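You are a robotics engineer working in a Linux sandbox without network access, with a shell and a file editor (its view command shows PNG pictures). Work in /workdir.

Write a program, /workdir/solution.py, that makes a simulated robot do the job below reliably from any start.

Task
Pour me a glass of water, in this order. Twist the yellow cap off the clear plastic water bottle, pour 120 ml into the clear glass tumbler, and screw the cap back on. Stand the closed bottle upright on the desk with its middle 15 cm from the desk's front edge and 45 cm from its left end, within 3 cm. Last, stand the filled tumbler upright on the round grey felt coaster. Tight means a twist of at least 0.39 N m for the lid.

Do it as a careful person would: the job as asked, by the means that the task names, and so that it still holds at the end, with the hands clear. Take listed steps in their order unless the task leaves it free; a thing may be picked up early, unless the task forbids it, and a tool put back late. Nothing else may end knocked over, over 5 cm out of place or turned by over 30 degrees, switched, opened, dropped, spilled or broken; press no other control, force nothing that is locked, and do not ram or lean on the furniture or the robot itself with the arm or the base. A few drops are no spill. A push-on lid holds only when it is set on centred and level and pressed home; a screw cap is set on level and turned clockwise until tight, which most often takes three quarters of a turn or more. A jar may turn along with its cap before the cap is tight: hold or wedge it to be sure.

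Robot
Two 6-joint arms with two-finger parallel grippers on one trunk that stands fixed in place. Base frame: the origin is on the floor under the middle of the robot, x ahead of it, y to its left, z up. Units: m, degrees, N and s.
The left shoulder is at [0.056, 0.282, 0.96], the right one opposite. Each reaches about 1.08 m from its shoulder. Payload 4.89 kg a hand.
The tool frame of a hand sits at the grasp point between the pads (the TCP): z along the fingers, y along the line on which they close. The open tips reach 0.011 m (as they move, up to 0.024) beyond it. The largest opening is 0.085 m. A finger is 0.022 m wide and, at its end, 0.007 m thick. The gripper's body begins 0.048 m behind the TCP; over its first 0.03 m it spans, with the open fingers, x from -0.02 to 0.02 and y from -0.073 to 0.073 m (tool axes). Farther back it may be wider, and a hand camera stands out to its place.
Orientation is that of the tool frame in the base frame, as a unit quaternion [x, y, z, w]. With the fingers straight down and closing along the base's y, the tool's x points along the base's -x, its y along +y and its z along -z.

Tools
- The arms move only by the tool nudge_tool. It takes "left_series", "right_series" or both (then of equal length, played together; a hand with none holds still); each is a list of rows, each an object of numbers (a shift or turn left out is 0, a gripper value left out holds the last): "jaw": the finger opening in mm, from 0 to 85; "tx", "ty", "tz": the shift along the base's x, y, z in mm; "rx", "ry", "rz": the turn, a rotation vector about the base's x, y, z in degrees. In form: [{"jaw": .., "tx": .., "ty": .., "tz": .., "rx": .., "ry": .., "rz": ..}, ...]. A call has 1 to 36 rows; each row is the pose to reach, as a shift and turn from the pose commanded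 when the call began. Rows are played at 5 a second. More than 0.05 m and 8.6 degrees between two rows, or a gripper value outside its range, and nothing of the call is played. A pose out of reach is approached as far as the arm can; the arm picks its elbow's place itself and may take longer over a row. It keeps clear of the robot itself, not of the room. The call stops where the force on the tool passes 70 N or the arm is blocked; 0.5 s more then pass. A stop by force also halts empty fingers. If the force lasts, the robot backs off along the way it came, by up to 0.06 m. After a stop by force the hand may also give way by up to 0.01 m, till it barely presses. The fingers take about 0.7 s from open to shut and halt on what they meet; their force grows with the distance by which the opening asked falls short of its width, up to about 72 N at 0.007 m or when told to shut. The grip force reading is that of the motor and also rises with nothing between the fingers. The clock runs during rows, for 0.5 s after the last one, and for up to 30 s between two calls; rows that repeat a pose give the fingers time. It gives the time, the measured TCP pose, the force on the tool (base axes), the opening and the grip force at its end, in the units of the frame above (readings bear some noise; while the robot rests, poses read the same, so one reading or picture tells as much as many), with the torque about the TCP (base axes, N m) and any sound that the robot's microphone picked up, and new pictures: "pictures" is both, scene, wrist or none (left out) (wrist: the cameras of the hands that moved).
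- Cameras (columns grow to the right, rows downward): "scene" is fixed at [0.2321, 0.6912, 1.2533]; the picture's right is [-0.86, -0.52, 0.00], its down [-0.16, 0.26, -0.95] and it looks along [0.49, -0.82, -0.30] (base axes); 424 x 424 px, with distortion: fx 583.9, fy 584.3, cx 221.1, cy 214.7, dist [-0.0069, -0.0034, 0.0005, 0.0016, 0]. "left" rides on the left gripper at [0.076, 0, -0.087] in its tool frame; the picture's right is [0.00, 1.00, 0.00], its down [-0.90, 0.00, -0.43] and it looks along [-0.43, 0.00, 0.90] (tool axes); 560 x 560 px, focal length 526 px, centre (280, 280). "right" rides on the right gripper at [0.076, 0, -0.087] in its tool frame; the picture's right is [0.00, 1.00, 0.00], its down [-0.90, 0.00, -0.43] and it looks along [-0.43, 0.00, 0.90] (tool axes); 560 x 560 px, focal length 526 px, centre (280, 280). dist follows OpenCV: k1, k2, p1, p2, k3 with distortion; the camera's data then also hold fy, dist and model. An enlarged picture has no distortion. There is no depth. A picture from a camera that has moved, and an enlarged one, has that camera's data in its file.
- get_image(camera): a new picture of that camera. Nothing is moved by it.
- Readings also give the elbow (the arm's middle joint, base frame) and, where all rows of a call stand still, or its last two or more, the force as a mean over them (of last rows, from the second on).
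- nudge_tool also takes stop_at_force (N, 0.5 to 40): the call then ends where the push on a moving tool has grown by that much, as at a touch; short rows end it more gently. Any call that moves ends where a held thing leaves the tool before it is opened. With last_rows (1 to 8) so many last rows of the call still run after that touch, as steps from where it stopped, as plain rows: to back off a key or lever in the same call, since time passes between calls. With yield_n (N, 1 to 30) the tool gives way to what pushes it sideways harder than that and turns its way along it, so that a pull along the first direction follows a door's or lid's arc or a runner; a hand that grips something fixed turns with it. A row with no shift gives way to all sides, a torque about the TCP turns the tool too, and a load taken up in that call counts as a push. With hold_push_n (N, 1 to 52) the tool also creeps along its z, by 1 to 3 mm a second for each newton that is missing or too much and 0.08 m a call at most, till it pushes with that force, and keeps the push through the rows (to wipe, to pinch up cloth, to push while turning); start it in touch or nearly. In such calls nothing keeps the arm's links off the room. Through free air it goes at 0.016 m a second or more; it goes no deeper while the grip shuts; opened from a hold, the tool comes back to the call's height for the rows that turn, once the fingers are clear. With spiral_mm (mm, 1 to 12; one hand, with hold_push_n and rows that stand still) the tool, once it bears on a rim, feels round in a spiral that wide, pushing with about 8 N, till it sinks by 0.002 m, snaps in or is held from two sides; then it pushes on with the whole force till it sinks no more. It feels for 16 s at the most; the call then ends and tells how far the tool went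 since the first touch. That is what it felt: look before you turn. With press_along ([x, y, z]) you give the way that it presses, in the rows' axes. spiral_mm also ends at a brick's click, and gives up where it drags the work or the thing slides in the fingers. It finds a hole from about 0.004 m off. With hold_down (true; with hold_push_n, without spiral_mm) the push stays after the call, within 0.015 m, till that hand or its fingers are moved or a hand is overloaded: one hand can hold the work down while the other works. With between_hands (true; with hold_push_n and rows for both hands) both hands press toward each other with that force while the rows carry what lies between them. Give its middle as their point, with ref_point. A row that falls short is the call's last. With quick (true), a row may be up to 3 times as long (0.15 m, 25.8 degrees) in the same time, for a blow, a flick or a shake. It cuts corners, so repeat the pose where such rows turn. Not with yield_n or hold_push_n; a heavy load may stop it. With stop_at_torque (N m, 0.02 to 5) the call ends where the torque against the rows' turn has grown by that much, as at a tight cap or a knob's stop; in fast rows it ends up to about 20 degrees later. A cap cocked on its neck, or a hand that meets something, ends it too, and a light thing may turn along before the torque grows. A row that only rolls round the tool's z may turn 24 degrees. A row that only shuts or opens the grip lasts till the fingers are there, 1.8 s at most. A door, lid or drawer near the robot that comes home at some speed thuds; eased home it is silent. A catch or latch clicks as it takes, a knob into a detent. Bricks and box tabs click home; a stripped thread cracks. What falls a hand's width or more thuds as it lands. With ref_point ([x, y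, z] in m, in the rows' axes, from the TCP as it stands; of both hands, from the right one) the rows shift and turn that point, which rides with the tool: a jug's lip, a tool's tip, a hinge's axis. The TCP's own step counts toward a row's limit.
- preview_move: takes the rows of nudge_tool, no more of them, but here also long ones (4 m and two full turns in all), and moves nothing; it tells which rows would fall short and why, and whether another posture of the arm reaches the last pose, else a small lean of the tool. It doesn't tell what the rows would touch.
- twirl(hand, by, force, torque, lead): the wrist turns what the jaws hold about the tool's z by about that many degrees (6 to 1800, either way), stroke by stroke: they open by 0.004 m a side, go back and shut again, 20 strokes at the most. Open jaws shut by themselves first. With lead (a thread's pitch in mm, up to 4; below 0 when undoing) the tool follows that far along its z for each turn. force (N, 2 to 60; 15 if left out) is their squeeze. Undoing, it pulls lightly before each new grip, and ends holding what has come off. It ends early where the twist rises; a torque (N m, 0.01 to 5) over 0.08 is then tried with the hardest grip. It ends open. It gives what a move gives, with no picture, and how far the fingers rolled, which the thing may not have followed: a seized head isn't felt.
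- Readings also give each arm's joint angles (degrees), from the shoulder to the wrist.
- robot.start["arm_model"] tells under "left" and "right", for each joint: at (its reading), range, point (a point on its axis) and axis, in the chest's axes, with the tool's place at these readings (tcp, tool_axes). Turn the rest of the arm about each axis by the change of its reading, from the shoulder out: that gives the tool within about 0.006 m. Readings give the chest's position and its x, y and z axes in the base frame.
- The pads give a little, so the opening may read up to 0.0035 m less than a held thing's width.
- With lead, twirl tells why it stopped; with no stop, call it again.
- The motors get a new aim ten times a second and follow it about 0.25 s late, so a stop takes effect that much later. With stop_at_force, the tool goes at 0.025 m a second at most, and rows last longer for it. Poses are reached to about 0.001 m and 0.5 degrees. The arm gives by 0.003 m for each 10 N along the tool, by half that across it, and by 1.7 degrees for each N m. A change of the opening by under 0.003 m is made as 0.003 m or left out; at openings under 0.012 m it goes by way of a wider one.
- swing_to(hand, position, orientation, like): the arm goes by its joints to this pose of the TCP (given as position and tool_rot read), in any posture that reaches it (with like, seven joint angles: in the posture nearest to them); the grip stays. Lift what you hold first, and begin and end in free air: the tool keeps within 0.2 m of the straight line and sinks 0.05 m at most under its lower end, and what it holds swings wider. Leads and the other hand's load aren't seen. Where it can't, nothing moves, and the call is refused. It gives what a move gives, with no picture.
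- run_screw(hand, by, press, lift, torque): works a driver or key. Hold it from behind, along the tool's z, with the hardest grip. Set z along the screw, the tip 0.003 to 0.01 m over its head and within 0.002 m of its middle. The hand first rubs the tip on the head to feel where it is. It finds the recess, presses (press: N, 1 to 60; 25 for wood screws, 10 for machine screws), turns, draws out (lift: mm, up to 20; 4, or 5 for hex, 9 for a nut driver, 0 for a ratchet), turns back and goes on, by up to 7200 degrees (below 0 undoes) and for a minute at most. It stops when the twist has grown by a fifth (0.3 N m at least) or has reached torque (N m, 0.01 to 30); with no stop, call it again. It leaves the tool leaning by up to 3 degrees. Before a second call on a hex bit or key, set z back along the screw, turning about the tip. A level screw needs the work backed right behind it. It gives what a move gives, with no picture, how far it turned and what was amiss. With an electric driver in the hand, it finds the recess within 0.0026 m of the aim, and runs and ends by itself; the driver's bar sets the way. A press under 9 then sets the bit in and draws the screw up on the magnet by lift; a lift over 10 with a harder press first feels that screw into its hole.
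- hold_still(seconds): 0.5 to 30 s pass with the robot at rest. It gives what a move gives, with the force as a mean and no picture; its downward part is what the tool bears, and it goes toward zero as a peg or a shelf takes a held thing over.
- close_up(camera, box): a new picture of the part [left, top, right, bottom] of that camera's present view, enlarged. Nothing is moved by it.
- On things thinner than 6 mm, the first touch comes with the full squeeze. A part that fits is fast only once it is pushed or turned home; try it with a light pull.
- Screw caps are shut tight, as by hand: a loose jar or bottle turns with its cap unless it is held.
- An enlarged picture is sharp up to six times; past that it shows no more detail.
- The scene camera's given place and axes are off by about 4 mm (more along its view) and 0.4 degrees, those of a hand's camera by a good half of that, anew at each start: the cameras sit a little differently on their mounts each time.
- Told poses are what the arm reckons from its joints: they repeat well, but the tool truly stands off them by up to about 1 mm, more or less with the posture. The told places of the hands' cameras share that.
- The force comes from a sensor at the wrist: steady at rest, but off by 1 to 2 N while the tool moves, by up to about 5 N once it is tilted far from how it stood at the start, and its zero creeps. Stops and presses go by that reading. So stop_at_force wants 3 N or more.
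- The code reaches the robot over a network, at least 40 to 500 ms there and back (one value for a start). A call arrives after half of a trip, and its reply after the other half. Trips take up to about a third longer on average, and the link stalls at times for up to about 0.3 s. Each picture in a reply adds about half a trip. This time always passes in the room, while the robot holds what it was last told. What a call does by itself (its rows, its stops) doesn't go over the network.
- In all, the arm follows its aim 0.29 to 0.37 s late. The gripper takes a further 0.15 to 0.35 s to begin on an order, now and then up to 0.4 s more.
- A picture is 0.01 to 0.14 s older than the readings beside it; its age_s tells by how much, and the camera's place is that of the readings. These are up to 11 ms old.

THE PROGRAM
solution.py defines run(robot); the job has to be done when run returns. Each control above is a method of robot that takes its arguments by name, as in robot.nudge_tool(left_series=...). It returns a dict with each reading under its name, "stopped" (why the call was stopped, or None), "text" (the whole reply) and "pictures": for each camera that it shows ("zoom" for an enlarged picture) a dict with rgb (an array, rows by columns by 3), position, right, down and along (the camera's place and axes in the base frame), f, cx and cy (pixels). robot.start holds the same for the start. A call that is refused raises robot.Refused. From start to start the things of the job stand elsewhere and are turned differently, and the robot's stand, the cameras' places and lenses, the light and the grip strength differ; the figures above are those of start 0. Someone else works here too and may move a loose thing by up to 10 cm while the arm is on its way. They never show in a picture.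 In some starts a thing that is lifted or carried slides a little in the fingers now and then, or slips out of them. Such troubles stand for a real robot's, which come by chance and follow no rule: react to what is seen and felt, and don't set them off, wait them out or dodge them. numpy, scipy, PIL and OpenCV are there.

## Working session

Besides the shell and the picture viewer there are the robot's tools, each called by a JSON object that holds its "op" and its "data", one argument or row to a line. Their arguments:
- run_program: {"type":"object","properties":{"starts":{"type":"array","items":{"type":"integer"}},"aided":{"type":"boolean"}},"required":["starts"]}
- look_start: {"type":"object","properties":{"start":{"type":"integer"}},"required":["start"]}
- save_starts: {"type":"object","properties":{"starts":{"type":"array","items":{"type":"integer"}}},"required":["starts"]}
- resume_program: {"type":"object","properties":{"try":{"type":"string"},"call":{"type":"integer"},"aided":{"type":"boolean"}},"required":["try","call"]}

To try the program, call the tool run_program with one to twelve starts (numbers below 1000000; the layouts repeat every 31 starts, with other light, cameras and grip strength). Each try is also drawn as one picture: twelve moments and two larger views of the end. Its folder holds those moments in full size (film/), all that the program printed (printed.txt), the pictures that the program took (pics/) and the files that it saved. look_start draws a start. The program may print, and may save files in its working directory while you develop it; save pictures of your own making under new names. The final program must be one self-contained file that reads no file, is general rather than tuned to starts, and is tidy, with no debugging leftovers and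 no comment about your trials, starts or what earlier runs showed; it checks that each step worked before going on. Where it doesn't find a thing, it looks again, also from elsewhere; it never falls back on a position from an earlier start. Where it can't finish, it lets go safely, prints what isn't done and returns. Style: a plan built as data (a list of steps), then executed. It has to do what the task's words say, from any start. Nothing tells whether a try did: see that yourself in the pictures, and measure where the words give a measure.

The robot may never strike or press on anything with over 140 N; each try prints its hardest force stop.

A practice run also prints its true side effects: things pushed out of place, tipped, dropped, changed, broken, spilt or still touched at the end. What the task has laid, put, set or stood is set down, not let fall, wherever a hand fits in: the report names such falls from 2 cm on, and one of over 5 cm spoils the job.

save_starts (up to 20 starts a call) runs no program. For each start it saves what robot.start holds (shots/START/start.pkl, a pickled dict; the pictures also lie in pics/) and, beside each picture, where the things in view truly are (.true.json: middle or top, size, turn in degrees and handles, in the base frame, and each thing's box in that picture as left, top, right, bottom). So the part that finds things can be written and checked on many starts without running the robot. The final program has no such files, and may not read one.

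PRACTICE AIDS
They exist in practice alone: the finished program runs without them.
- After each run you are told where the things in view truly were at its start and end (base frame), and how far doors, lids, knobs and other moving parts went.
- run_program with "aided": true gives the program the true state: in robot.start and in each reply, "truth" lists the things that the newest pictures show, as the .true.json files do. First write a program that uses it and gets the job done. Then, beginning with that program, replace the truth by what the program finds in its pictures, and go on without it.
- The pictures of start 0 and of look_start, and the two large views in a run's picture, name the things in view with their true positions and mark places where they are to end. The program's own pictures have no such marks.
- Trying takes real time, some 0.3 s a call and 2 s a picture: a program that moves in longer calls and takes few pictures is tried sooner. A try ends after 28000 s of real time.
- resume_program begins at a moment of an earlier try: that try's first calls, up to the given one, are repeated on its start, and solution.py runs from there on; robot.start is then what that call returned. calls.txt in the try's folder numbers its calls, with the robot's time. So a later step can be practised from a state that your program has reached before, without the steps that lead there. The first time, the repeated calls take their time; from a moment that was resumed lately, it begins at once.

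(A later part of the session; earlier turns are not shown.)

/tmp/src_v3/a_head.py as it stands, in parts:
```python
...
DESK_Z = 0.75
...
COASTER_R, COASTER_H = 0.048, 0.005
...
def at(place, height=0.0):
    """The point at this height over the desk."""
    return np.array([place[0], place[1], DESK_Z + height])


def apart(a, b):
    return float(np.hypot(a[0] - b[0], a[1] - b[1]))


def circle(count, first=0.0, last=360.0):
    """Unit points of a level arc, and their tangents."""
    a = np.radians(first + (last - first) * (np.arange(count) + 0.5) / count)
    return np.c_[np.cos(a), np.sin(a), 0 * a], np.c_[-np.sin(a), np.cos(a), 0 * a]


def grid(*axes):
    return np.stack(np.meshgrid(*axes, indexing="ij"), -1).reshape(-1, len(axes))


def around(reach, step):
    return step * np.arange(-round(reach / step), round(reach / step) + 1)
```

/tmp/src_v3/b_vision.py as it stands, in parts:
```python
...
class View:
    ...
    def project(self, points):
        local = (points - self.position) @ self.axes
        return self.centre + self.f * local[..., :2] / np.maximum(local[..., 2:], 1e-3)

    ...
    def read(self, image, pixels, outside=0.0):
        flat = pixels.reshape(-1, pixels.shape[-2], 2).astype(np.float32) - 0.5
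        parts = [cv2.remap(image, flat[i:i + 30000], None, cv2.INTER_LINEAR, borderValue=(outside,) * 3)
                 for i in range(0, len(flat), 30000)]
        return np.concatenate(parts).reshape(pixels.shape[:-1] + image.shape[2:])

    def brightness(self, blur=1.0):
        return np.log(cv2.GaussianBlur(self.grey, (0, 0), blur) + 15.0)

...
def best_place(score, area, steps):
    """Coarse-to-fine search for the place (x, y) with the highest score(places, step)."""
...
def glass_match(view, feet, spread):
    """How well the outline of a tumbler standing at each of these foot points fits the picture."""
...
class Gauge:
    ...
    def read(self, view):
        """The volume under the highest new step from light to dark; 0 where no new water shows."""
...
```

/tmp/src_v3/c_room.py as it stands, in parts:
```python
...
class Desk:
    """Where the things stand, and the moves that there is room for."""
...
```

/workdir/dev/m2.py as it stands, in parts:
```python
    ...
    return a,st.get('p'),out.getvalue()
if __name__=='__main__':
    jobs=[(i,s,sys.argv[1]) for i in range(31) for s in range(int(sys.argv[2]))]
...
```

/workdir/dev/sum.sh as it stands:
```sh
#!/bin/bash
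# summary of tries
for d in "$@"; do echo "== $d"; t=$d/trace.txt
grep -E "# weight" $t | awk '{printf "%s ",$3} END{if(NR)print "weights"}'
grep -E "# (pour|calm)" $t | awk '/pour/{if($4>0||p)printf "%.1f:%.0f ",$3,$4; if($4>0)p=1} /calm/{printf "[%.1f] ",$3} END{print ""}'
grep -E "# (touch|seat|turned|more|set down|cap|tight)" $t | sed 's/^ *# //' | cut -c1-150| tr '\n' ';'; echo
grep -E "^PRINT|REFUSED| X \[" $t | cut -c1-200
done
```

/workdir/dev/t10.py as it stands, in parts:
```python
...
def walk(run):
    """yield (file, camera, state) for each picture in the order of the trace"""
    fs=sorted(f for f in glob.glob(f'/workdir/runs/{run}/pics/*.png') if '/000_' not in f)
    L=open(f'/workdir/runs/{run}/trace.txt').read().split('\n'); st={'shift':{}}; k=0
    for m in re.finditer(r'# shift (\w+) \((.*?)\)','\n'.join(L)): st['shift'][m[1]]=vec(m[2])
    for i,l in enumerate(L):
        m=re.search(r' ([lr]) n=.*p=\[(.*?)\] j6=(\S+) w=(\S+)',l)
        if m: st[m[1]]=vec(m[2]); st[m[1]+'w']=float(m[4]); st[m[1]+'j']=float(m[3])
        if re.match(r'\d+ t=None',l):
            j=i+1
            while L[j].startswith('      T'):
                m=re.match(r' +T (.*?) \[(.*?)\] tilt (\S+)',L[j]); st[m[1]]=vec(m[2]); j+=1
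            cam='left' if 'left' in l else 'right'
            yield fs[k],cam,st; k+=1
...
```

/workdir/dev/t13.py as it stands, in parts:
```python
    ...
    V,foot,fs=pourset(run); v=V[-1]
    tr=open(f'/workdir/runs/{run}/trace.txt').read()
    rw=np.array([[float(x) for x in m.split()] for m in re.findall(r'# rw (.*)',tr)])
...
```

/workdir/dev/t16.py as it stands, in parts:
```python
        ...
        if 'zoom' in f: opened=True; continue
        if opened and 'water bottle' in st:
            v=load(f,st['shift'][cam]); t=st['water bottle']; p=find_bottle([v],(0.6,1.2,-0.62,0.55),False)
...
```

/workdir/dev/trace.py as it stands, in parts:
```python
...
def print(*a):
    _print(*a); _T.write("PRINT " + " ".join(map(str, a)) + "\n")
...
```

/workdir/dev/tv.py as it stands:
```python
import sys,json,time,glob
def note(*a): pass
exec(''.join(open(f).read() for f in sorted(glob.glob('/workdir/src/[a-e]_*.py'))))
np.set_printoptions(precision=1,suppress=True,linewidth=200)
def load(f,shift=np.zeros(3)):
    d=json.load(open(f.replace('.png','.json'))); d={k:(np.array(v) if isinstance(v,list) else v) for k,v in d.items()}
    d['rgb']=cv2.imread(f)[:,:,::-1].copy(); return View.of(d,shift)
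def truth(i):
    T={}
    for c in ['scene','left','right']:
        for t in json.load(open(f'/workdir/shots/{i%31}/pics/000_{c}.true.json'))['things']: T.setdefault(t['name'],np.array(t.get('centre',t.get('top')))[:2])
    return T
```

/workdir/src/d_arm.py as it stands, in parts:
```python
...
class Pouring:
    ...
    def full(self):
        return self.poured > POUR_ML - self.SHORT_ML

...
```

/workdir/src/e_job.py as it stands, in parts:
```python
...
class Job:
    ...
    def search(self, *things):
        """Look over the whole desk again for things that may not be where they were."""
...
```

View /workdir/pics/m1.png

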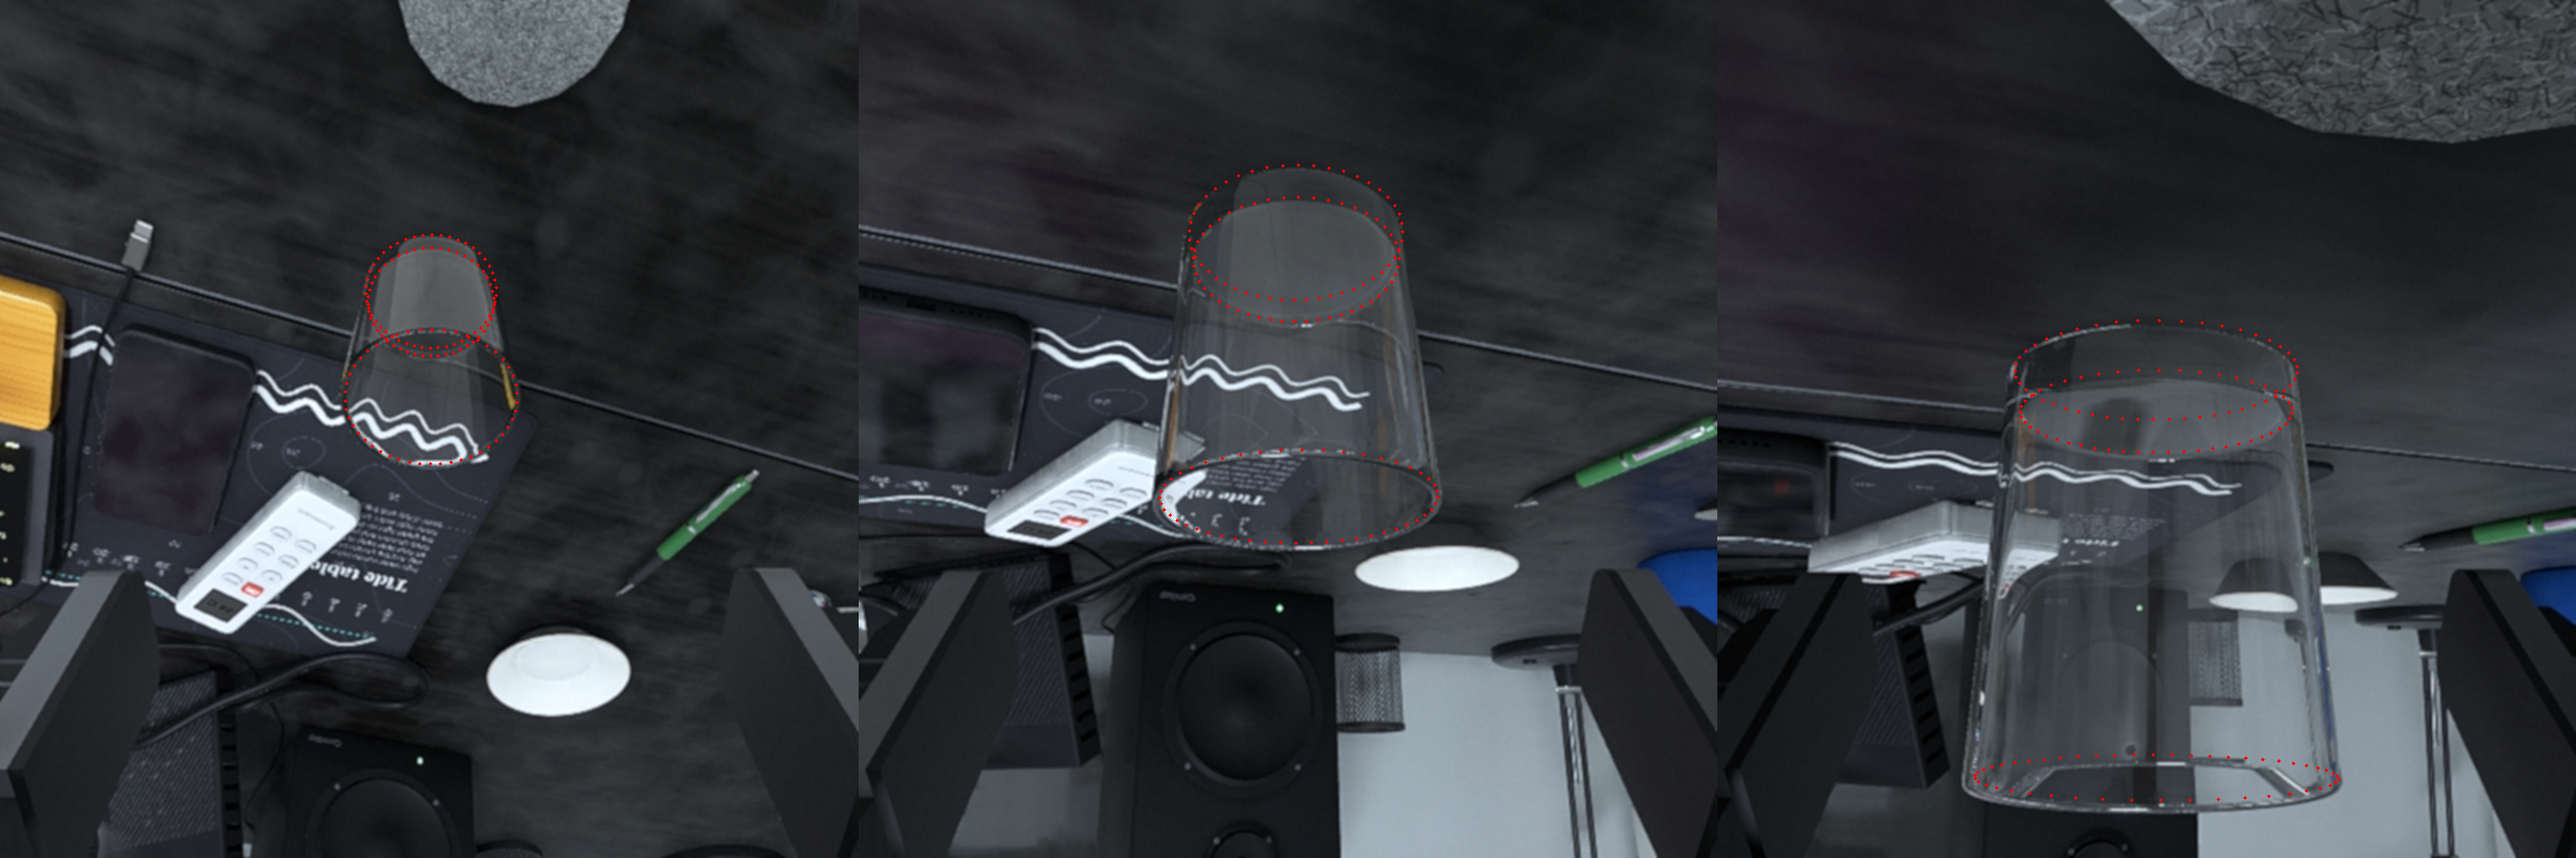

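```bash
cd /workdir/dev; nproc; cat > t21.py <<'E'
from tv import *
import re,pickle
from multiprocessing import Pool
cv2.setNumThreads(1)
vec=lambda s:np.array([float(x) for x in s.replace(',',' ').split()])
def looks(run):
    fs=sorted(f for f in glob.glob(f'/workdir/runs/{run}/pics/*.png') if '/000_' not in f)
    L=open(f'/workdir/runs/{run}/trace.txt').read().split('\n'); st={'shift':{}}; k=0
    for m in re.finditer(r'# shift (\w+) \((.*?)\)','\n'.join(L)): st['shift'][m[1]]=vec(m[2])
    for i,l in enumerate(L):
        m=re.search(r' ([lr]) n=.*p=\[(.*?)\] j6=(\S+) w=(\S+)',l)
        if m: st[m[1]]=vec(m[2])
        if re.match(r'\d+ t=None',l):
            j=i+1
            while L[j].startswith('      T'):
                m=re.match(r' +T (.*?) \[(.*?)\] tilt (\S+)',L[j]); st[m[1]]=vec(m[2]); j+=1
            cam='left' if 'left' in l else 'right'
            if '# found coaster' in L[j]: j+=1
            if '# glass' in L[j] and 'tumbler' in st: yield fs[k],st['shift'][cam],st['tumbler'].copy(),st['water bottle'][:2].copy(),st[cam[0]].copy()
            k+=1
def refine(views,foot,steps):
    for reach,rz,step,spread in steps:
        feet=foot+grid(around(reach,step),around(reach,step),around(rz,step))
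        sc=np.sort([glass_match(v,feet,spread(v,foot,step)) for v in views],0)[-2:].mean(0)
        foot=feet[sc.argmax()]
    return foot,sc.max()
sp=lambda v,foot,step:max(0.8,round(0.8*step*v.f/np.linalg.norm(foot-v.position))/2)
def one(a):
    f,sh,t,b,p=a; v=load(f,sh); lift=round(t[2]-0.796,3)
    area=(t[0]-.119,t[0]+.12,t[1]-.119,t[1]+.12); out=[]
    for neg in (0,1):
        def score(places,step):
            feet=np.c_[places,np.full(len(places),DESK_Z+lift)]
            px=step*v.f/np.linalg.norm(at(places.mean(0))-v.position)
            s=glass_match(v,feet,max(0.8,round(0.8*px)/2))*(np.linalg.norm(places-b,axis=1)>0.065)
            return s*(np.linalg.norm(places-t[:2],axis=1)>0.07) if neg else s
        pl,val=best_place(score,area,(0.004,0.0015,0.0005))
        ft,v2=refine([v],at(pl,lift),((0.009,0.003,0.001,sp),(0.0015,0.001,0.0005,sp)))
        out+=[*(pl-t[:2]),val,*(ft-at(t,lift)),v2]
    return f,p[2]-DESK_Z,np.linalg.norm(t-v.position),out
if __name__=='__main__':
    A=[a for r in sorted(glob.glob('/workdir/runs/01[4-7]_start*')) for a in looks(r.split('/')[-1])]
    print(len(A))
    with Pool(4) as P: R=P.map(one,A)
    pickle.dump(R,open('/tmp/t21.pkl','wb'))
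E
time python3 t21.py; cat > t21b.py <<'E'
import pickle,numpy as np
np.set_printoptions(precision=2,suppress=True,linewidth=200)
R=pickle.load(open('/tmp/t21.pkl','rb'))
h=np.array([r[1] for r in R]);d=np.array([r[2] for r in R]);O=np.array([r[3] for r in R])
for name,m in (('far',d>0.34),('mid',(d<=0.34)&(d>0.22)),('near',d<=0.22)):
    o=O[m]; e1=np.hypot(o[:,0],o[:,1])*1000; e2=np.hypot(o[:,3],o[:,4])*1000
    q=lambda x:np.percentile(x,[0,5,50,95,100])
    print(name,m.sum(),'old err',q(e1),'score',q(o[:,2]),'neg',q(o[:,9]))
    print('      new err',q(e2),'score',q(o[:,6]),'neg',q(o[:,13]),'dz',q(o[:,5]*1000))
for r in R:
    o=np.array(r[3])
    if np.hypot(o[3],o[4])>0.005 or o[6]<0.33 or o[13]>0.25: print(r[0][14:],round(r[1],3),round(r[2],2),o[:2]*1000,o[2].round(2),o[3:6]*1000,o[6].round(2),o[13].round(2))
E
python3 t21b.py
```

```text
2
363
far 93 old err [0.   0.5  1.8  4.07 4.61] score [0.22 0.4  0.46 0.55 0.62] neg [0.11 0.13 0.17 0.25 0.3 ]
      new err [0.   0.71 2.69 5.59 6.5 ] score [0.22 0.41 0.47 0.56 0.68] neg [0.11 0.13 0.17 0.28 0.31] dz [-4.  -2.7  2.5  4.   4. ]
mid 175 old err [0.   0.5  1.5  3.51 6.52] score [0.2  0.4  0.48 0.57 0.63] neg [0.11 0.16 0.2  0.27 0.34]
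      new err [0.5  1.   2.55 4.03 6.26] score [0.28 0.43 0.51 0.6  0.64] neg [0.11 0.17 0.22 0.29 0.36] dz [-1.   0.   1.5  3.   4. ]
near 95 old err [0.5  0.64 2.24 5.79 7.38] score [0.21 0.26 0.4  0.49 0.53] neg [0.05 0.09 0.12 0.16 0.24]
      new err [0.5  0.71 2.24 3.2  3.64] score [0.29 0.38 0.46 0.53 0.64] neg [0.05 0.1  0.14 0.2  0.26] dz [-1.   -0.15  0.5   2.    3.5 ]
014_start12/pics/216_right.png 0.31 0.4 [-3.   1.5] 0.41 [-5.5  1.   4. ] 0.44 0.14
014_start12/pics/218_right.png 0.15 0.25 [-1.   0.5] 0.48 [-4.   0.5  2. ] 0.53 0.28
014_start12/pics/228_right.png 0.15 0.24 [-0.5  0.5] 0.49 [-2.5  1.   1.5] 0.53 0.29
014_start13/pics/201_right.png 0.15 0.25 [-0.5 -2. ] 0.47 [-2.5 -2.5  1.5] 0.52 0.26
014_start17/pics/237_right.png 0.15 0.24 [-0.5 -0.5] 0.45 [-1.  -0.5  0.5] 0.47 0.26
014_start17/pics/243_right.png 0.15 0.24 [-0.5 -0.5] 0.46 [-2.  -0.5  1. ] 0.48 0.26
014_start17/pics/267_right.png 0.31 0.5 [-3.  0.] 0.22 [-5.5 -1.5  2.5] 0.22 0.13
014_start24/pics/041_left.png 0.066 0.17 [ 4.5 -0.5] 0.45 [ 0.  -1.   3.5] 0.64 0.26
014_start24/pics/232_right.png 0.15 0.25 [-1.  -1.5] 0.51 [-3.  -1.5  1. ] 0.52 0.27
015_start10/pics/024_right.png 0.069 0.21 [-1.5 -0.5] 0.28 [-0.5  0.5  0.5] 0.3 0.13
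015_start10/pics/027_right.png 0.069 0.21 [-1.5 -0.5] 0.28 [-0.5  0.5  0.5] 0.29 0.12
015_start10/pics/035_right.png 0.15 0.24 [-0.5  0. ] 0.57 [-0.5  0.   0. ] 0.57 0.29
015_start11/pics/026_right.png 0.07 0.23 [-2.  -0.5] 0.29 [-2.5 -1.   0.5] 0.33 0.12
015_start11/pics/028_right.png 0.07 0.23 [-2.  -0.5] 0.28 [-2.5 -1.   0.5] 0.32 0.11
015_start11/pics/225_right.png 0.15 0.25 [-0.5  0.5] 0.49 [-3. -1.  2.] 0.52 0.27
015_start14/pics/205_right.png 0.151 0.25 [-1.5 -0.5] 0.57 [-3. -1.  1.] 0.6 0.28
015_start15/pics/021_right.png 0.31 0.4 [-0.5  0. ] 0.45 [-2.5 -1.   4. ] 0.49 0.29
015_start15/pics/225_right.png 0.15 0.25 [-1.  -0.5] 0.43 [-2.5 -0.5  1. ] 0.47 0.27
015_start17/pics/243_right.png 0.15 0.24 [-0.5 -1.5] 0.44 [-2.5 -1.5  1. ] 0.46 0.27
015_start27/pics/026_right.png 0.07 0.24 [-5.5 -3.5] 0.2 [-1. -1. -1.] 0.28 0.15
015_start30/pics/021_right.png 0.31 0.39 [0.5 0.5] 0.43 [-2. -1.  4.] 0.46 0.28
015_start9/pics/217_right.png 0.31 0.4 [-2.  -1.5] 0.45 [-2.  -1.5  0. ] 0.45 0.26
015_start9/pics/235_right.png 0.15 0.25 [-1.  -0.5] 0.4 [-5.5 -3.   3. ] 0.43 0.19
016_start14/pics/196_right.png 0.31 0.4 [-4. -1.] 0.47 [-5.5 -1.5  4. ] 0.47 0.14
016_start14/pics/198_right.png 0.151 0.25 [-2.5 -1. ] 0.57 [-3.  -1.   0.5] 0.58 0.27
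016_start14/pics/220_right.png 0.15 0.25 [-2. -1.] 0.51 [-2. -1.  0.] 0.51 0.27
016_start20/pics/210_right.png 0.15 0.24 [-1.  -1.5] 0.53 [-1.5 -1.5  0.5] 0.53 0.3
016_start20/pics/231_right.png 0.15 0.24 [-1.5 -1. ] 0.52 [-3.  -1.5  1. ] 0.54 0.26
016_start21/pics/219_right.png 0.31 0.4 [-1.5  0.5] 0.45 [ 0.5  1.  -3. ] 0.46 0.25
016_start21/pics/222_right.png 0.15 0.25 [-1.  -0.5] 0.44 [-2.5 -0.5  1.5] 0.44 0.25
016_start23/pics/023_right.png 0.151 0.24 [ 0.  -0.5] 0.47 [-3.  -1.5  2. ] 0.52 0.27
016_start23/pics/207_right.png 0.15 0.24 [-0.5  0.5] 0.45 [-3.  -1.5  2. ] 0.5 0.35
016_start23/pics/223_right.png 0.15 0.24 [0. 2.] 0.5 [-3.5  0.   1.5] 0.58 0.28
016_start25/pics/251_right.png 0.15 0.24 [-1.5  0. ] 0.46 [-3.5  0.5  1.5] 0.49 0.3
016_start26/pics/022_right.png 0.149 0.24 [-0.5  0. ] 0.5 [-2.5 -1.   2. ] 0.51 0.35
016_start26/pics/087_right.png 0.141 0.29 [0.5 3. ] 0.43 [-0.5  1.   1.5] 0.45 0.26
016_start26/pics/225_right.png 0.31 0.4 [0. 0.] 0.43 [-2.5  0.5  4. ] 0.45 0.29
016_start26/pics/227_right.png 0.15 0.24 [-0.5  0. ] 0.47 [-3. -1.  2.] 0.55 0.3
016_start28/pics/208_right.png 0.15 0.24 [ 0.  -1.5] 0.48 [-1.5 -1.5  1. ] 0.52 0.27
016_start33/pics/023_right.png 0.151 0.25 [-2. -1.] 0.63 [-3.  -1.   0.5] 0.64 0.36
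016_start33/pics/205_right.png 0.311 0.4 [-3.5  0. ] 0.5 [-5.5 -1.   4. ] 0.52 0.15
016_start39/pics/208_right.png 0.15 0.24 [-3. -1.] 0.5 [-3. -1.  0.] 0.5 0.32
017_start100/pics/023_right.png 0.15 0.24 [2. 0.] 0.54 [-2.5 -2.   3.5] 0.58 0.28
017_start100/pics/047_right.png 0.15 0.24 [2. 0.] 0.55 [-2.  -1.5  3. ] 0.59 0.31
017_start100/pics/071_right.png 0.15 0.24 [2.5 0.5] 0.54 [-1.5 -1.   3. ] 0.59 0.28
017_start100/pics/094_right.png 0.149 0.24 [1.5 0.5] 0.55 [-1.5 -0.5  2.5] 0.61 0.27
017_start100/pics/115_right.png 0.15 0.24 [2. 0.] 0.52 [-2.5 -1.5  3.5] 0.6 0.28
017_start100/pics/136_right.png 0.15 0.24 [ 2.  -0.5] 0.55 [-1.5 -1.   3. ] 0.59 0.28
017_start100/pics/322_right.png 0.31 0.4 [-0.5 -1. ] 0.44 [-1.5  1.   3.5] 0.46 0.3
017_start100/pics/325_right.png 0.15 0.25 [ 1.  -0.5] 0.44 [-2. -2.  3.] 0.56 0.26
017_start100/pics/342_right.png 0.31 0.4 [-1.5  0. ] 0.45 [ 0.  1. -3.] 0.46 0.26
017_start100/pics/344_right.png 0.151 0.25 [ 1.  -0.5] 0.44 [-3.5 -2.   4. ] 0.55 0.27
017_start100/pics/361_right.png 0.31 0.4 [-1.5 -1. ] 0.46 [-2.5  0.5  4. ] 0.47 0.26
017_start100/pics/363_right.png 0.15 0.25 [ 0.5 -0.5] 0.45 [-3.5 -1.5  3.5] 0.55 0.26
017_start100/pics/380_right.png 0.31 0.4 [-1.5 -0.5] 0.45 [-1.5  1.   3. ] 0.45 0.26
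017_start100/pics/382_right.png 0.15 0.25 [ 0.5 -0.5] 0.44 [-3.5 -2.   3.5] 0.56 0.26
017_start100/pics/399_right.png 0.31 0.4 [-2.  0.] 0.45 [-2.5  0.5  4. ] 0.47 0.27
017_start100/pics/401_right.png 0.151 0.25 [ 1.  -0.5] 0.45 [-3.5 -2.   3.5] 0.58 0.26
017_start100/pics/417_right.png 0.15 0.25 [ 0.5 -0.5] 0.4 [-3.  -1.5  3. ] 0.52 0.26
017_start102/pics/251_right.png 0.151 0.25 [-1.5  0.5] 0.37 [-5.  -2.5  2. ] 0.43 0.16
017_start104/pics/232_right.png 0.151 0.25 [-0.5 -0.5] 0.45 [-2. -1.  1.] 0.48 0.3
017_start104/pics/249_right.png 0.15 0.25 [-1.  -0.5] 0.5 [-2.  -0.5  0.5] 0.51 0.25
017_start105/pics/211_right.png 0.15 0.25 [-1.5  0. ] 0.47 [-4.  -0.5  1.5] 0.49 0.28
017_start107/pics/192_right.png 0.311 0.4 [-4. -2.] 0.48 [-6.  -2.5  4. ] 0.49 0.14
017_start107/pics/211_right.png 0.15 0.25 [-4. -2.] 0.47 [-2.5 -1.5 -1. ] 0.47 0.26
017_start108/pics/020_right.png 0.31 0.4 [ 0.5 -1. ] 0.46 [-2.  -1.5  4. ] 0.49 0.31
017_start108/pics/257_right.png 0.149 0.25 [-0.5  1. ] 0.42 [-2.5  0.5  1.5] 0.45 0.25
017_start109/pics/023_right.png 0.15 0.25 [-1.  0.] 0.59 [-3.  -0.5  1.5] 0.64 0.26
017_start109/pics/212_right.png 0.31 0.4 [-3.5  0. ] 0.43 [-6. -1.  4.] 0.45 0.18
017_start110/pics/260_right.png 0.15 0.24 [0. 0.] 0.45 [-3.  0.  2.] 0.5 0.28
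017_start111/pics/206_right.png 0.31 0.4 [-2.5  0. ] 0.41 [-5. -1.  4.] 0.44 0.16
real	0m48.583s
user	1m26.707s
sys	0m7.603s
```

```bash
cd /workdir/dev; cat > t22.py <<'E'
from t21 import *
def one(a):
    f,sh,t,b,p=a; v=load(f,sh); lift=round(t[2]-0.796,3)
    area=(t[0]-.119,t[0]+.12,t[1]-.119,t[1]+.12); out=[]
    def match(feet,step):
        return glass_match(v,feet,sp(v,feet.mean(0),step))
    def score(places,step):
        return match(np.c_[places,np.full(len(places),DESK_Z+lift)],step)*(np.linalg.norm(places-b,axis=1)>0.065)
    pl,val=best_place(score,area,(0.004,0.0015))
    for k in (1e3,30,20,12):
        foot=at(pl,lift)
        for reach,rz,step in ((0.009,0.003,0.001),(0.0015,0.001,0.0005)):
            feet=foot+grid(around(reach,step),around(reach,step),around(rz,step))
            sc=match(feet,step); pen=k*np.abs(feet[:,2]-DESK_Z-lift)
            i=(sc-pen).argmax(); foot=feet[i]
        out.append([*(foot-at(t,lift)),sc[i]])
    return f,p[2]-DESK_Z,np.linalg.norm(t-v.position),out
if __name__=='__main__':
    A=[a for r in sorted(glob.glob('/workdir/runs/01[4-7]_start*')) for a in looks(r.split('/')[-1])]
    with Pool(2) as P: R=P.map(one,A)
    np.set_printoptions(precision=2,suppress=True,linewidth=200)
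    d=np.array([r[2] for r in R]);O=np.array([r[3] for r in R])
    q=lambda x:np.percentile(x,[0,2,5,50,95,100])
    for name,m in (('far',d>0.34),('mid',(d<=0.34)&(d>0.235)),('near',d<=0.235)):
      for k in range(4):
        o=O[m,k]; print(name,k,'err',q(np.hypot(o[:,0],o[:,1])*1000),'score',q(o[:,3]))
E
time python3 t22.py
```

```text
far 0 err [0.   0.   0.5  1.8  4.07 4.61] score [0.22 0.38 0.4  0.46 0.55 0.62]
far 1 err [0.   0.   0.5  1.8  4.07 4.61] score [0.22 0.38 0.4  0.46 0.55 0.62]
far 2 err [0.   0.   0.5  1.8  4.07 4.61] score [0.22 0.38 0.4  0.46 0.55 0.65]
far 3 err [0.   0.   0.5  2.   4.07 4.61] score [0.22 0.38 0.4  0.46 0.55 0.68]
mid 0 err [0.   0.   0.5  1.5  3.51 6.52] score [0.2  0.38 0.4  0.48 0.57 0.63]
mid 1 err [0.   0.5  0.5  1.8  3.35 4.47] score [0.28 0.39 0.41 0.5  0.59 0.63]
mid 2 err [0.   0.5  0.62 2.   3.51 5.59] score [0.28 0.4  0.43 0.5  0.59 0.64]
mid 3 err [0.5  0.59 1.   2.12 3.58 5.59] score [0.28 0.41 0.43 0.51 0.59 0.64]
near 0 err [ 0.5   0.5   0.67  2.24  6.76 13.54] score [0.22 0.24 0.26 0.4  0.49 0.53]
near 1 err [0.5  0.71 0.94 2.24 3.2  3.64] score [0.28 0.32 0.36 0.45 0.53 0.64]
near 2 err [0.5  0.69 0.94 2.24 3.2  3.64] score [0.28 0.32 0.36 0.45 0.53 0.64]
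near 3 err [0.5  0.69 0.71 2.24 3.2  3.64] score [0.29 0.32 0.36 0.45 0.53 0.64]
real	0m47.781s
user	1m27.457s
sys	0m5.783s
```

```bash
cd /workdir/dev; cat > t23.py <<'E'
from t21 import *
def coaster_looks(run):
    fs=sorted(f for f in glob.glob(f'/workdir/runs/{run}/pics/*.png') if '/000_' not in f)
    L=open(f'/workdir/runs/{run}/trace.txt').read().split('\n'); st={'shift':{}}; k=0; recent=[]
    for m in re.finditer(r'# shift (\w+) \((.*?)\)','\n'.join(L)): st['shift'][m[1]]=vec(m[2])
    desk=vec(re.search(r'# desk \((.*?)\)','\n'.join(L))[1])
    for i,l in enumerate(L):
        m=re.match(r' +T (.*?) \[(.*?)\] tilt (\S+)',l)
        if m: st[m[1]]=vec(m[2])
        if re.match(r'\d+ t=None',l):
            cam='left' if 'left' in l else 'right'
            recent.append((fs[k],st['shift'][cam])); k+=1
        if '# found coaster' in l:
            multi='# found bottle' in L[i-1]
            yield (recent[-4:] if multi else recent[-1:]),st['grey felt coaster'].copy(),st['tumbler'].copy(),desk
def one(a):
    fs,c,t,desk=a; views=[load(*f) for f in fs]
    rim = circle(36)[0]
    images = [view.brightness(1.5) for view in views]
    out=[]
    for neg in (0,1):
        def score(places, step):
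            middles = np.c_[places, np.full(len(places), DESK_Z + COASTER_H)][:, None]
            gap = 0.002 + step / 2
            values = []
            for view, image in zip(views, images):
                inside, outside = (view.read(image, view.project(middles + r * rim), np.nan)
                                   for r in (COASTER_R - gap, COASTER_R + gap))
                values.append(np.nan_to_num(np.tanh((inside - outside) / 0.7)).mean(1))
            s=np.max(values, 0) + 0.1 * np.mean(values, 0)
            return s*(np.linalg.norm(places-c[:2],axis=1)>0.06) if neg else s
        area=Desk(*desk).area if len(fs)>1 else (c[0]-.12,c[0]+.12,c[1]-.12,c[1]+.12)
        p,val=best_place(score,area,(0.006,0.002,0.001)); out+=[apart(p,c)*1000,val]
    return fs[-1][0][14:],len(fs),apart(c,t)<0.03,c[0]-desk[0],out
if __name__=='__main__':
    A=[a for r in sorted(glob.glob('/workdir/runs/01[4-7]_start*')) for a in coaster_looks(r.split('/')[-1])]
    with Pool(2) as P: R=P.map(one,A)
    np.set_printoptions(precision=2,suppress=True,linewidth=200)
    q=lambda x:np.percentile(x,[0,2,5,50,95,100])
    for n in (4,1):
      for on in (False,True):
        o=np.array([r[4] for r in R if r[1]==n and r[2]==on]); print(n,on,len(o),'err',q(o[:,0]),'score',q(o[:,1]),'neg',q(o[:,3]))
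    for r in R:
        if r[4][1]<0.58: print(r[:3],round(r[3],3),np.array(r[4]))
E
time python3 t23.py
```

```text
4 False 44 err [0.   0.86 1.   2.   3.61 4.47] score [0.7  0.71 0.89 0.94 0.96 0.97] neg [0.26 0.26 0.27 0.33 0.39 0.41]
4 True 19 err [  1.     1.     1.     2.83 328.77 328.77] score [0.38 0.38 0.39 0.64 0.7  0.7 ] neg [0.34 0.34 0.35 0.39 0.42 0.43]
1 False 40 err [0.   0.   0.   2.24 4.02 4.47] score [0.55 0.9  1.   1.01 1.02 1.03] neg [0.06 0.08 0.08 0.16 0.3  0.38]
1 True 39 err [2.   2.   2.   3.16 5.39 5.83] score [0.67 0.67 0.69 0.71 0.73 0.74] neg [0.2  0.22 0.25 0.33 0.44 0.46]
('015_start14/pics/227_right.png', 1, False) 0.02 [ 4.    0.55 98.41  0.27]
('017_start111/pics/237_right.png', 4, True) 0.036 [328.77   0.42 328.77   0.42]
('017_start111/pics/247_right.png', 4, True) 0.036 [323.99   0.39 323.99   0.39]
('017_start111/pics/259_right.png', 4, True) 0.036 [327.89   0.42 327.89   0.42]
('017_start111/pics/270_right.png', 4, True) 0.036 [324.23   0.38 324.23   0.38]
('017_start111/pics/282_right.png', 4, True) 0.036 [327.89   0.42 327.89   0.42]
('017_start111/pics/293_right.png', 4, True) 0.036 [319.39   0.39 319.39   0.39]
('017_start111/pics/305_right.png', 4, True) 0.036 [328.77   0.41 328.77   0.41]
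('017_start111/pics/315_right.png', 4, True) 0.036 [320.76   0.39 320.76   0.39]
real	0m33.586s
user	0m44.524s
sys	0m13.626s
```

```bash
cd /workdir; grep -nE "# (pour|calm|lip|load)|T water|PRINT" runs/017_start108/trace.txt | cut -c1-150 | awk '/pour 8[0-9]/{p=1} p' | head -150; cat dev/t17.py
```

```text
219:   # pour 80.0000 0.0000 0.0000 154.6920
222:      T water bottle [0.842, -0.02, 0.862] tilt 81 yaw 91.0 z [0.813, 0.912]
224:   # lip None (0.0073 0.0000 -0.0039)
226:   # pour 81.5000 17.4117 7.3097 155.8810
229:      T water bottle [0.842, -0.021, 0.862] tilt 81 yaw 88.0 z [0.813, 0.912]
231:   # lip (-0.0000 0.0000 -0.0002) (0.0073 0.0000 -0.0039)
233:   # pour 81.5000 28.7867 12.0396 157.0830
236:      T water bottle [0.842, -0.02, 0.863] tilt 82 yaw 91.0 z [0.814, 0.912]
238:   # lip None (0.0073 0.0000 -0.0039)
240:   # pour 81.5000 36.3339 8.1386 158.2060
243:      T water bottle [0.842, -0.02, 0.862] tilt 81 yaw 87.0 z [0.813, 0.912]
245:   # lip None (0.0073 0.0000 -0.0039)
247:   # pour 81.5000 42.0103 5.7519 159.3820
250:      T water bottle [0.842, -0.021, 0.864] tilt 82 yaw 92.0 z [0.816, 0.913]
252:   # lip None (0.0073 0.0000 -0.0039)
254:   # pour 82.1950 42.7154 2.6836 160.5840
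257:      T water bottle [0.842, -0.02, 0.865] tilt 83 yaw 94.0 z [0.819, 0.912]
259:   # lip None (0.0073 0.0000 -0.0039)
261:   # pour 82.8900 51.1699 3.8133 161.7840
264:      T water bottle [0.842, -0.02, 0.867] tilt 83 yaw 92.0 z [0.821, 0.912]
266:   # lip None (0.0073 0.0000 -0.0039)
268:   # pour 83.5850 63.8706 8.8183 162.9830
271:      T water bottle [0.842, -0.021, 0.867] tilt 83 yaw 95.0 z [0.821, 0.913]
273:   # lip None (0.0073 0.0000 -0.0039)
275:   # pour 83.5850 72.4340 8.8050 164.1990
278:      T water bottle [0.842, -0.02, 0.867] tilt 84 yaw 97.0 z [0.822, 0.912]
280:   # lip None (0.0073 0.0000 -0.0039)
282:   # pour 83.5850 79.9050 6.6950 165.3780
285:      T water bottle [0.842, -0.02, 0.866] tilt 84 yaw 96.0 z [0.821, 0.912]
287:   # lip None (0.0073 0.0000 -0.0039)
289:   # pour 83.5850 86.7386 5.9802 166.5910
292:      T water bottle [0.841, -0.021, 0.867] tilt 84 yaw 96.0 z [0.821, 0.912]
294:   # lip None (0.0073 0.0000 -0.0039)
296:   # pour 83.5850 91.0913 4.6301 167.7940
299:      T water bottle [0.842, -0.02, 0.867] tilt 83 yaw 94.0 z [0.82, 0.913]
301:   # lip None (0.0073 0.0000 -0.0039)
303:   # pour 83.5850 92.3469 2.3388 168.9890
306:      T water bottle [0.842, -0.021, 0.867] tilt 84 yaw 97.0 z [0.822, 0.912]
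308:   # lip None (0.0073 0.0000 -0.0039)
310:   # pour 84.0329 94.4405 1.4025 170.1820
313:      T water bottle [0.841, -0.02, 0.869] tilt 84 yaw 98.0 z [0.825, 0.913]
315:   # lip None (0.0073 0.0000 -0.0039)
317:   # pour 84.4554 100.4255 3.3438 171.4050
321:   # lip None (0.0073 0.0000 -0.0039)
323:   # pour 84.4554 109.3289 6.1726 172.5940
326:      T water bottle [0.842, -0.02, 0.868] tilt 84 yaw 97.0 z [0.823, 0.913]
328:   # lip None (0.0073 0.0000 -0.0039)
330:   # pour 84.4554 111.7360 4.9651 173.6830
333:      T water bottle [0.841, -0.02, 0.869] tilt 84 yaw 98.0 z [0.824, 0.913]
335:   # lip None (0.0073 0.0000 -0.0039)
337:   # pour 84.4554 111.6968 1.0286 174.8960
340:      T water bottle [0.842, -0.019, 0.869] tilt 85 yaw 99.0 z [0.826, 0.912]
342:   # lip None (0.0073 0.0000 -0.0039)
344:   # pour 84.7679 112.6585 0.3841 176.0850
347:      T water bottle [0.843, -0.021, 0.87] tilt 85 yaw 99.0 z [0.826, 0.913]
349:   # lip None (0.0073 0.0000 -0.0039)
351:   # pour 85.0804 118.9347 3.0183 177.2940
355:      T water bottle [0.84, -0.024, 0.841] tilt 69 yaw 78.0 z [0.772, 0.91]
357:   # lip (0.0000 0.0000 0.0002) (0.0073 0.0000 -0.0039)
359:   # calm 110.8763
362:      T water bottle [0.842, -0.02, 0.867] tilt 84 yaw 99.0 z [0.822, 0.912]
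364:   # lip None (0.0073 0.0000 -0.0039)
366:   # pour 84.0804 120.1140 0.0000 183.6940
369:      T water bottle [0.842, -0.019, 0.869] tilt 84 yaw 96.0 z [0.824, 0.913]
371:   # lip None (0.0073 0.0000 -0.0039)
373:   # pour 84.3929 120.3022 0.1691 184.8070
376:      T water bottle [0.842, -0.02, 0.869] tilt 85 yaw 98.0 z [0.825, 0.912]
378:   # lip None (0.0073 0.0000 -0.0039)
380:   # pour 84.7054 120.8474 0.3204 185.9830
383:      T water bottle [0.842, -0.02, 0.869] tilt 85 yaw 98.0 z [0.826, 0.913]
385:   # lip None (0.0073 0.0000 -0.0039)
387:   # pour 85.0179 122.0101 0.7182 187.1850
390:      T water bottle [0.842, -0.02, 0.871] tilt 85 yaw 104.0 z [0.828, 0.913]
392:   # lip None (0.0073 0.0000 -0.0039)
394:   # pour 85.3304 121.9284 0.4489 188.3910
397:      T water bottle [0.842, -0.02, 0.871] tilt 85 yaw 106.0 z [0.829, 0.913]
399:   # lip None (0.0073 0.0000 -0.0039)
401:   # pour 85.6429 125.7614 1.5592 189.5910
404:      T water bottle [0.842, -0.02, 0.872] tilt 86 yaw 104.0 z [0.831, 0.913]
406:   # lip None (0.0073 0.0000 -0.0039)
408:   # pour 85.9554 138.2429 4.9229 191.7050
412:      T water bottle [0.841, -0.023, 0.839] tilt 70 yaw 78.0 z [0.771, 0.908]
414:   # lip (0.0000 0.0000 0.0003) (0.0073 0.0000 -0.0039)
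416:   # calm 132.4325
419:PRINT The tumbler holds 132 ml.
421:   # load 3.7000
434:      T water bottle [0.755, -0.019, 0.857] tilt 0 yaw 70.0 z [0.75, 0.963]
463:   # load -3.5000
464:PRINT The bottle has slid in the fingers; gripping it anew.
475:      T water bottle [0.78, 0.051, 0.856] tilt 0 yaw 78.0 z [0.75, 0.963]
500:   # load 4.0000
503:   # load 3.1000
505:   # load 3.6000
507:   # load 4.1000
534:PRINT Done.
from lv import *
run=sys.argv[1]; V,foot,fs=pourset(run); g=Gauge(V[0],foot); out=[];raw=[]
for v,f in list(zip(V,fs))[int(sys.argv[2]):]:
    U=g.unroll(v)-g.blank
    step = np.r_[np.ones(8), 0, 0, 0, -np.ones(8)].astype(np.float32)[:, None] / 8
    drop=np.median(cv2.filter2D(U,-1,step),1)
    print(f[-12:],round(g.read(v)),[(round(g.volume(g.LEVELS[k]-g.MENISCUS)),round(float(drop[k]),3)) for k in range(3,len(drop)-3) if drop[k]==drop[max(k-5,0):k+6].max() and drop[k]>0.03])
    out.append(cv2.resize(np.clip((U[::-1]+0.15)/1.0*255,0,255).astype(np.uint8),(280,400))); raw.append(cv2.resize(cv2.imread(f,0)[100:400,:300],(280,280)))
cv2.imwrite('/workdir/pics/m1.png',np.vstack([np.hstack(out),np.hstack(raw)]))
```

```bash
cd /workdir; for d in runs/01[5-7]_start*; do echo -n "${d#runs/} "; dev/sum.sh $d | sed -n 2p | awk '{n=split($0,a," "); s=""; for(i=(n>16?n-15:1);i<=n;i++) s=s" "a[i]; print s}'; done
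```

```text
015_start10  79.9:113 80.2:113 80.5:122 [113.8] 79.5:114 79.9:114 80.2:114 80.5:113 80.8:124 [115.4] 79.8:115 80.1:115 80.4:115 80.7:115 81.0:125 [117.2]
015_start11  83.0:14 83.7:23 84.4:32 85.1:46 85.8:61 85.8:73 85.8:79 86.5:85 87.0:96 87.0:103 87.0:111 87.0:114 87.0:115 87.4:118 87.7:123 [121.2]
015_start14  82.1:63 82.1:68 82.8:71 83.5:79 84.1:88 84.1:95 84.1:103 84.1:107 84.1:117 84.1:114 84.1:116 84.5:118 84.8:119 85.1:122 85.4:134 [130.2]
015_start15  79.9:33 80.6:41 81.3:51 81.3:58 81.3:65 82.0:73 82.7:79 83.3:89 83.3:96 83.3:102 83.3:108 83.3:113 83.3:109 83.7:118 84.0:123 [117.6]
015_start16  84.5:24 84.5:40 84.5:49 84.5:56 85.2:58 85.9:69 86.6:80 86.6:91 86.6:99 86.6:101 87.0:104 87.4:109 87.4:117 87.4:121 [118.7]
015_start17  83.0:46 83.0:52 83.0:56 83.7:59 84.4:66 85.1:77 85.1:86 85.1:93 85.1:97 85.1:103 85.1:102 85.5:103 85.9:106 86.2:113 86.2:120 [120.4]
015_start18  76.9:34 77.6:39 78.3:47 79.0:55 79.7:67 80.4:72 81.1:85 81.7:94 81.7:106 81.7:114 81.7:115 81.7:118 82.0:122 82.3:122 82.6:129 [129.2]
015_start19  79.9:37 80.6:46 81.3:55 82.0:67 82.0:77 82.0:87 82.0:88 82.5:88 83.1:92 83.6:104 83.6:111 83.6:118 83.6:121 83.6:120 83.9:131 [121.4]
015_start25  87.0:116 [116.2] 86.0:125 [115.7] 85.0:116 85.3:115 85.6:116 85.9:116 86.2:126 [116.0] 85.2:116 85.5:116 85.8:116 86.2:116 86.5:127 [116.8]
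015_start27  78.5:14 79.2:23 79.9:33 80.6:45 81.3:60 81.3:67 82.0:76 82.7:84 83.3:96 83.3:107 83.3:109 83.3:113 83.6:119 83.6:125 [122.4]
015_start30  81.5:18 82.2:33 82.2:47 82.2:53 82.9:57 83.6:69 84.3:80 84.9:95 84.9:106 84.9:115 84.9:118 84.9:117 85.3:121 85.6:120 85.9:127 [128.9]
015_start9  80.5:62 81.2:73 81.2:81 81.2:87 81.7:92 82.3:100 82.3:108 82.3:111 82.3:115 82.6:122 [115.3] 81.6:115 81.9:115 82.2:115 82.5:128 [119.0]
016_start14  81.5:47 82.2:52 82.9:60 83.6:71 83.6:81 83.6:90 83.6:93 83.6:96 84.0:100 84.3:104 84.3:110 84.3:112 84.3:92 84.8:92 85.2:122 [122.8]
016_start20  81.5:18 82.2:36 82.2:48 82.2:54 82.9:60 83.6:71 84.3:81 84.3:92 84.3:99 84.3:103 84.3:106 84.6:111 84.9:112 85.2:120 [116.0]
016_start21  82.2:47 82.2:50 82.9:51 83.6:60 84.3:72 84.3:82 84.3:89 84.3:93 84.7:96 85.1:102 85.1:109 85.1:111 85.1:114 85.4:117 85.7:122 [122.1]
016_start22  84.4:65 85.1:75 85.7:86 85.7:98 85.7:107 85.7:111 85.7:112 86.1:121 [112.6] 85.1:123 85.4:123 85.7:114 86.0:114 86.3:125 86.3:128 [122.3]
016_start23  73.8:26 74.5:29 75.2:33 75.9:40 76.6:48 77.3:53 78.0:62 78.6:70 79.3:77 80.0:86 80.5:95 80.5:106 80.5:103 80.8:116 80.8:123 [115.0]
016_start25  85.8:89 85.8:94 85.8:97 85.8:96 86.2:108 86.2:112 [104.4] 85.2:115 85.5:115 85.8:115 86.1:116 86.4:117 86.7:121 87.1:126 87.1:130 [124.5]
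016_start26  84.3:88 84.3:95 84.3:100 84.3:104 84.3:103 84.6:104 84.9:110 84.9:115 [113.2] 83.9:123 84.2:124 84.5:124 84.8:124 85.2:126 85.5:129 [123.5]
016_start28  83.0:25 83.0:37 83.0:44 83.7:52 84.4:59 85.1:72 85.8:83 85.8:99 85.8:105 85.8:110 85.8:111 86.1:113 86.4:125 [121.7]
016_start29  81.6:100 81.6:102 81.6:105 81.6:106 81.9:108 82.2:113 82.2:117 [113.6] 81.2:113 81.5:113 81.8:113 82.2:125 82.2:126 82.2:127 82.5:129 [120.4]
016_start33  80.0:15 80.7:27 80.7:38 80.7:43 81.4:46 82.1:57 82.8:69 82.8:77 82.8:86 82.8:88 83.3:90 83.8:94 84.2:102 84.2:111 84.2:115 [116.0]
016_start39  76.8:33 77.5:39 78.2:47 78.9:56 79.6:65 80.3:74 80.9:85 80.9:94 80.9:100 80.9:100 81.3:108 81.3:107 81.6:111 81.9:113 82.2:121 [119.7]
016_start41  80.0:20 80.7:34 80.7:45 80.7:45 81.4:56 82.1:66 82.8:78 82.8:90 82.8:95 82.8:98 83.2:100 83.5:105 83.8:111 83.8:113 84.1:121 [115.6]
017_start100  82.7:96 82.7:103 82.7:107 82.7:106 83.0:105 83.3:118 [111.5] 82.3:111 82.6:111 82.9:122 82.9:123 82.9:113 83.2:113 83.5:125 83.5:131 [124.0]
017_start101  79.7:60 80.4:71 80.4:77 80.4:83 80.4:88 80.4:91 80.8:94 81.3:99 81.3:103 81.3:107 81.3:109 81.3:113 81.3:113 81.6:116 81.9:122 [116.2]
017_start102  81.0:93 81.4:98 81.8:103 81.8:109 81.8:112 81.8:118 [112.5] 80.8:113 81.1:112 81.4:122 81.4:122 81.4:122 81.7:124 82.0:124 82.3:127 [117.2]
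017_start103  81.5:18 82.2:32 82.2:46 82.2:55 82.2:58 82.9:63 83.6:68 84.3:79 84.9:90 84.9:101 84.9:107 84.9:113 84.9:116 84.9:118 85.2:119 [117.4]
017_start104  84.3:97 84.3:101 84.3:103 84.6:112 84.6:113 84.6:116 84.9:119 [109.9] 83.9:110 84.2:110 84.5:110 84.8:109 85.2:122 85.2:126 85.2:126 [117.1]
017_start105  84.5:30 84.5:45 84.5:54 84.5:59 85.2:64 85.9:74 86.6:85 86.6:97 86.6:102 86.6:106 86.6:106 86.9:109 87.2:113 87.5:118 [119.8]
017_start106  83.7:49 84.4:56 85.1:67 85.1:76 85.1:86 85.1:90 85.1:92 85.5:95 85.9:100 85.9:107 85.9:111 85.9:111 86.3:112 86.6:117 86.9:122 [123.8]
017_start107  81.5:43 81.5:47 82.2:51 82.9:61 83.6:70 83.6:83 83.6:89 83.6:87 84.1:93 84.5:96 84.5:105 84.5:112 84.5:114 84.5:113 84.9:120 [118.4]
017_start108  84.0:94 84.5:100 84.5:109 84.5:112 84.5:112 84.8:113 85.1:119 [110.9] 84.1:120 84.4:120 84.7:121 85.0:122 85.3:122 85.6:126 86.0:138 [132.4]
017_start109  78.1:52 78.8:58 79.5:66 79.5:77 79.5:78 80.1:84 80.6:88 80.6:95 80.6:97 80.6:100 81.0:107 81.0:107 81.0:109 81.3:111 81.6:123 [116.0]
017_start110  83.7:45 84.4:52 85.1:63 85.8:75 85.8:84 85.8:90 85.8:97 85.8:96 86.2:102 86.5:105 86.5:110 86.5:113 86.5:116 86.8:116 87.1:122 [121.8]
017_start111  81.5:24 81.5:36 81.5:47 81.5:49 82.2:56 82.9:64 83.6:74 84.3:88 84.3:97 84.3:104 84.3:112 84.3:115 84.3:117 84.6:119 [118.3]
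```

```bash
cd /workdir/dev; cat lv.py | head -30; python3 t17.py 017_start108 -11
```

```text
from tv import *
import re
def pourset(run):
    tr=open(f'/workdir/runs/{run}/trace.txt').read()
    vec=lambda s:np.array([float(x) for x in s.split()])
    shift=vec(re.findall(r'# shift right \((.*?)\)',tr)[-1]); foot=vec(re.findall(r'# foot \((.*?)\)',tr)[0])
    fs=sorted(glob.glob(f'/workdir/runs/{run}/pics/*_zoom.png'))
    return [load(f,shift) for f in fs],foot,fs
H=np.arange(-0.005,0.055,0.0002)
def wall(v,foot,far,span=55,dr=0):
    b=bearing(foot-v.position)+(0 if far else 180)
    return foot+(GLASS_FLOOR_R+dr+GLASS_FLARE*H)[:,None,None]*circle(60,b-span,b+span)[0]+(GLASS_FLOOR+H)[:,None,None]*UP
if __name__=='__main__':
    rows=[]
    for run in sys.argv[1:]:
        V,foot,fs=pourset(run); print(run,foot*1000,len(V))
        strips=[]
        for far in (1,0):
            P=wall(V[0],foot,far,55,-0.0015*far)
            U=[v.read(v.brightness(0.8),v.project(P)) for v in V]
            D=np.array([np.median(u-U[1],1) for u in U[7:]]); D-=np.median(D[:,-25:],1)[:,None]*far
            im=np.clip(60+D.T[::-1]*450,0,255).astype(np.uint8)
            im=cv2.resize(im,(im.shape[1]*22,450),interpolation=cv2.INTER_NEAREST)
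            im=cv2.copyMakeBorder(im,0,4,0,max(0,900-im.shape[1]),cv2.BORDER_CONSTANT,value=0)[:,:900]
            im=cv2.cvtColor(im,cv2.COLOR_GRAY2BGR)
            for ml in (0,40,80,120,160):
                h=np.interp(ml,Gauge.volume(H),H); y=int(450-(h+0.005)/0.06*450); im[y,::6]=(0,0,255)
            strips.append(im)
        rows.append(np.hstack(strips))
    cv2.imwrite('/workdir/pics/m1.png',np.vstack(rows))
163_zoom.png 113 [(41, 0.033), (91, 0.066), (112, 0.207)]
165_zoom.png 119 [(77, 0.037), (97, 0.047), (105, 0.034), (119, 0.194)]
168_zoom.png 111 [(111, 0.182)]
170_zoom.png 120 [(97, 0.056), (120, 0.218)]
172_zoom.png 120 [(45, 0.033), (77, 0.031), (98, 0.058), (120, 0.217)]
175_zoom.png 121 [(76, 0.034), (99, 0.057), (120, 0.217)]
177_zoom.png 122 [(44, 0.033), (101, 0.055), (122, 0.21)]
179_zoom.png 122 [(99, 0.059), (122, 0.226)]
181_zoom.png 126 [(98, 0.045), (104, 0.043), (112, 0.042), (125, 0.205)]
183_zoom.png 138 [(121, 0.077), (139, 0.201)]
187_zoom.png 132 [(133, 0.201)]
```

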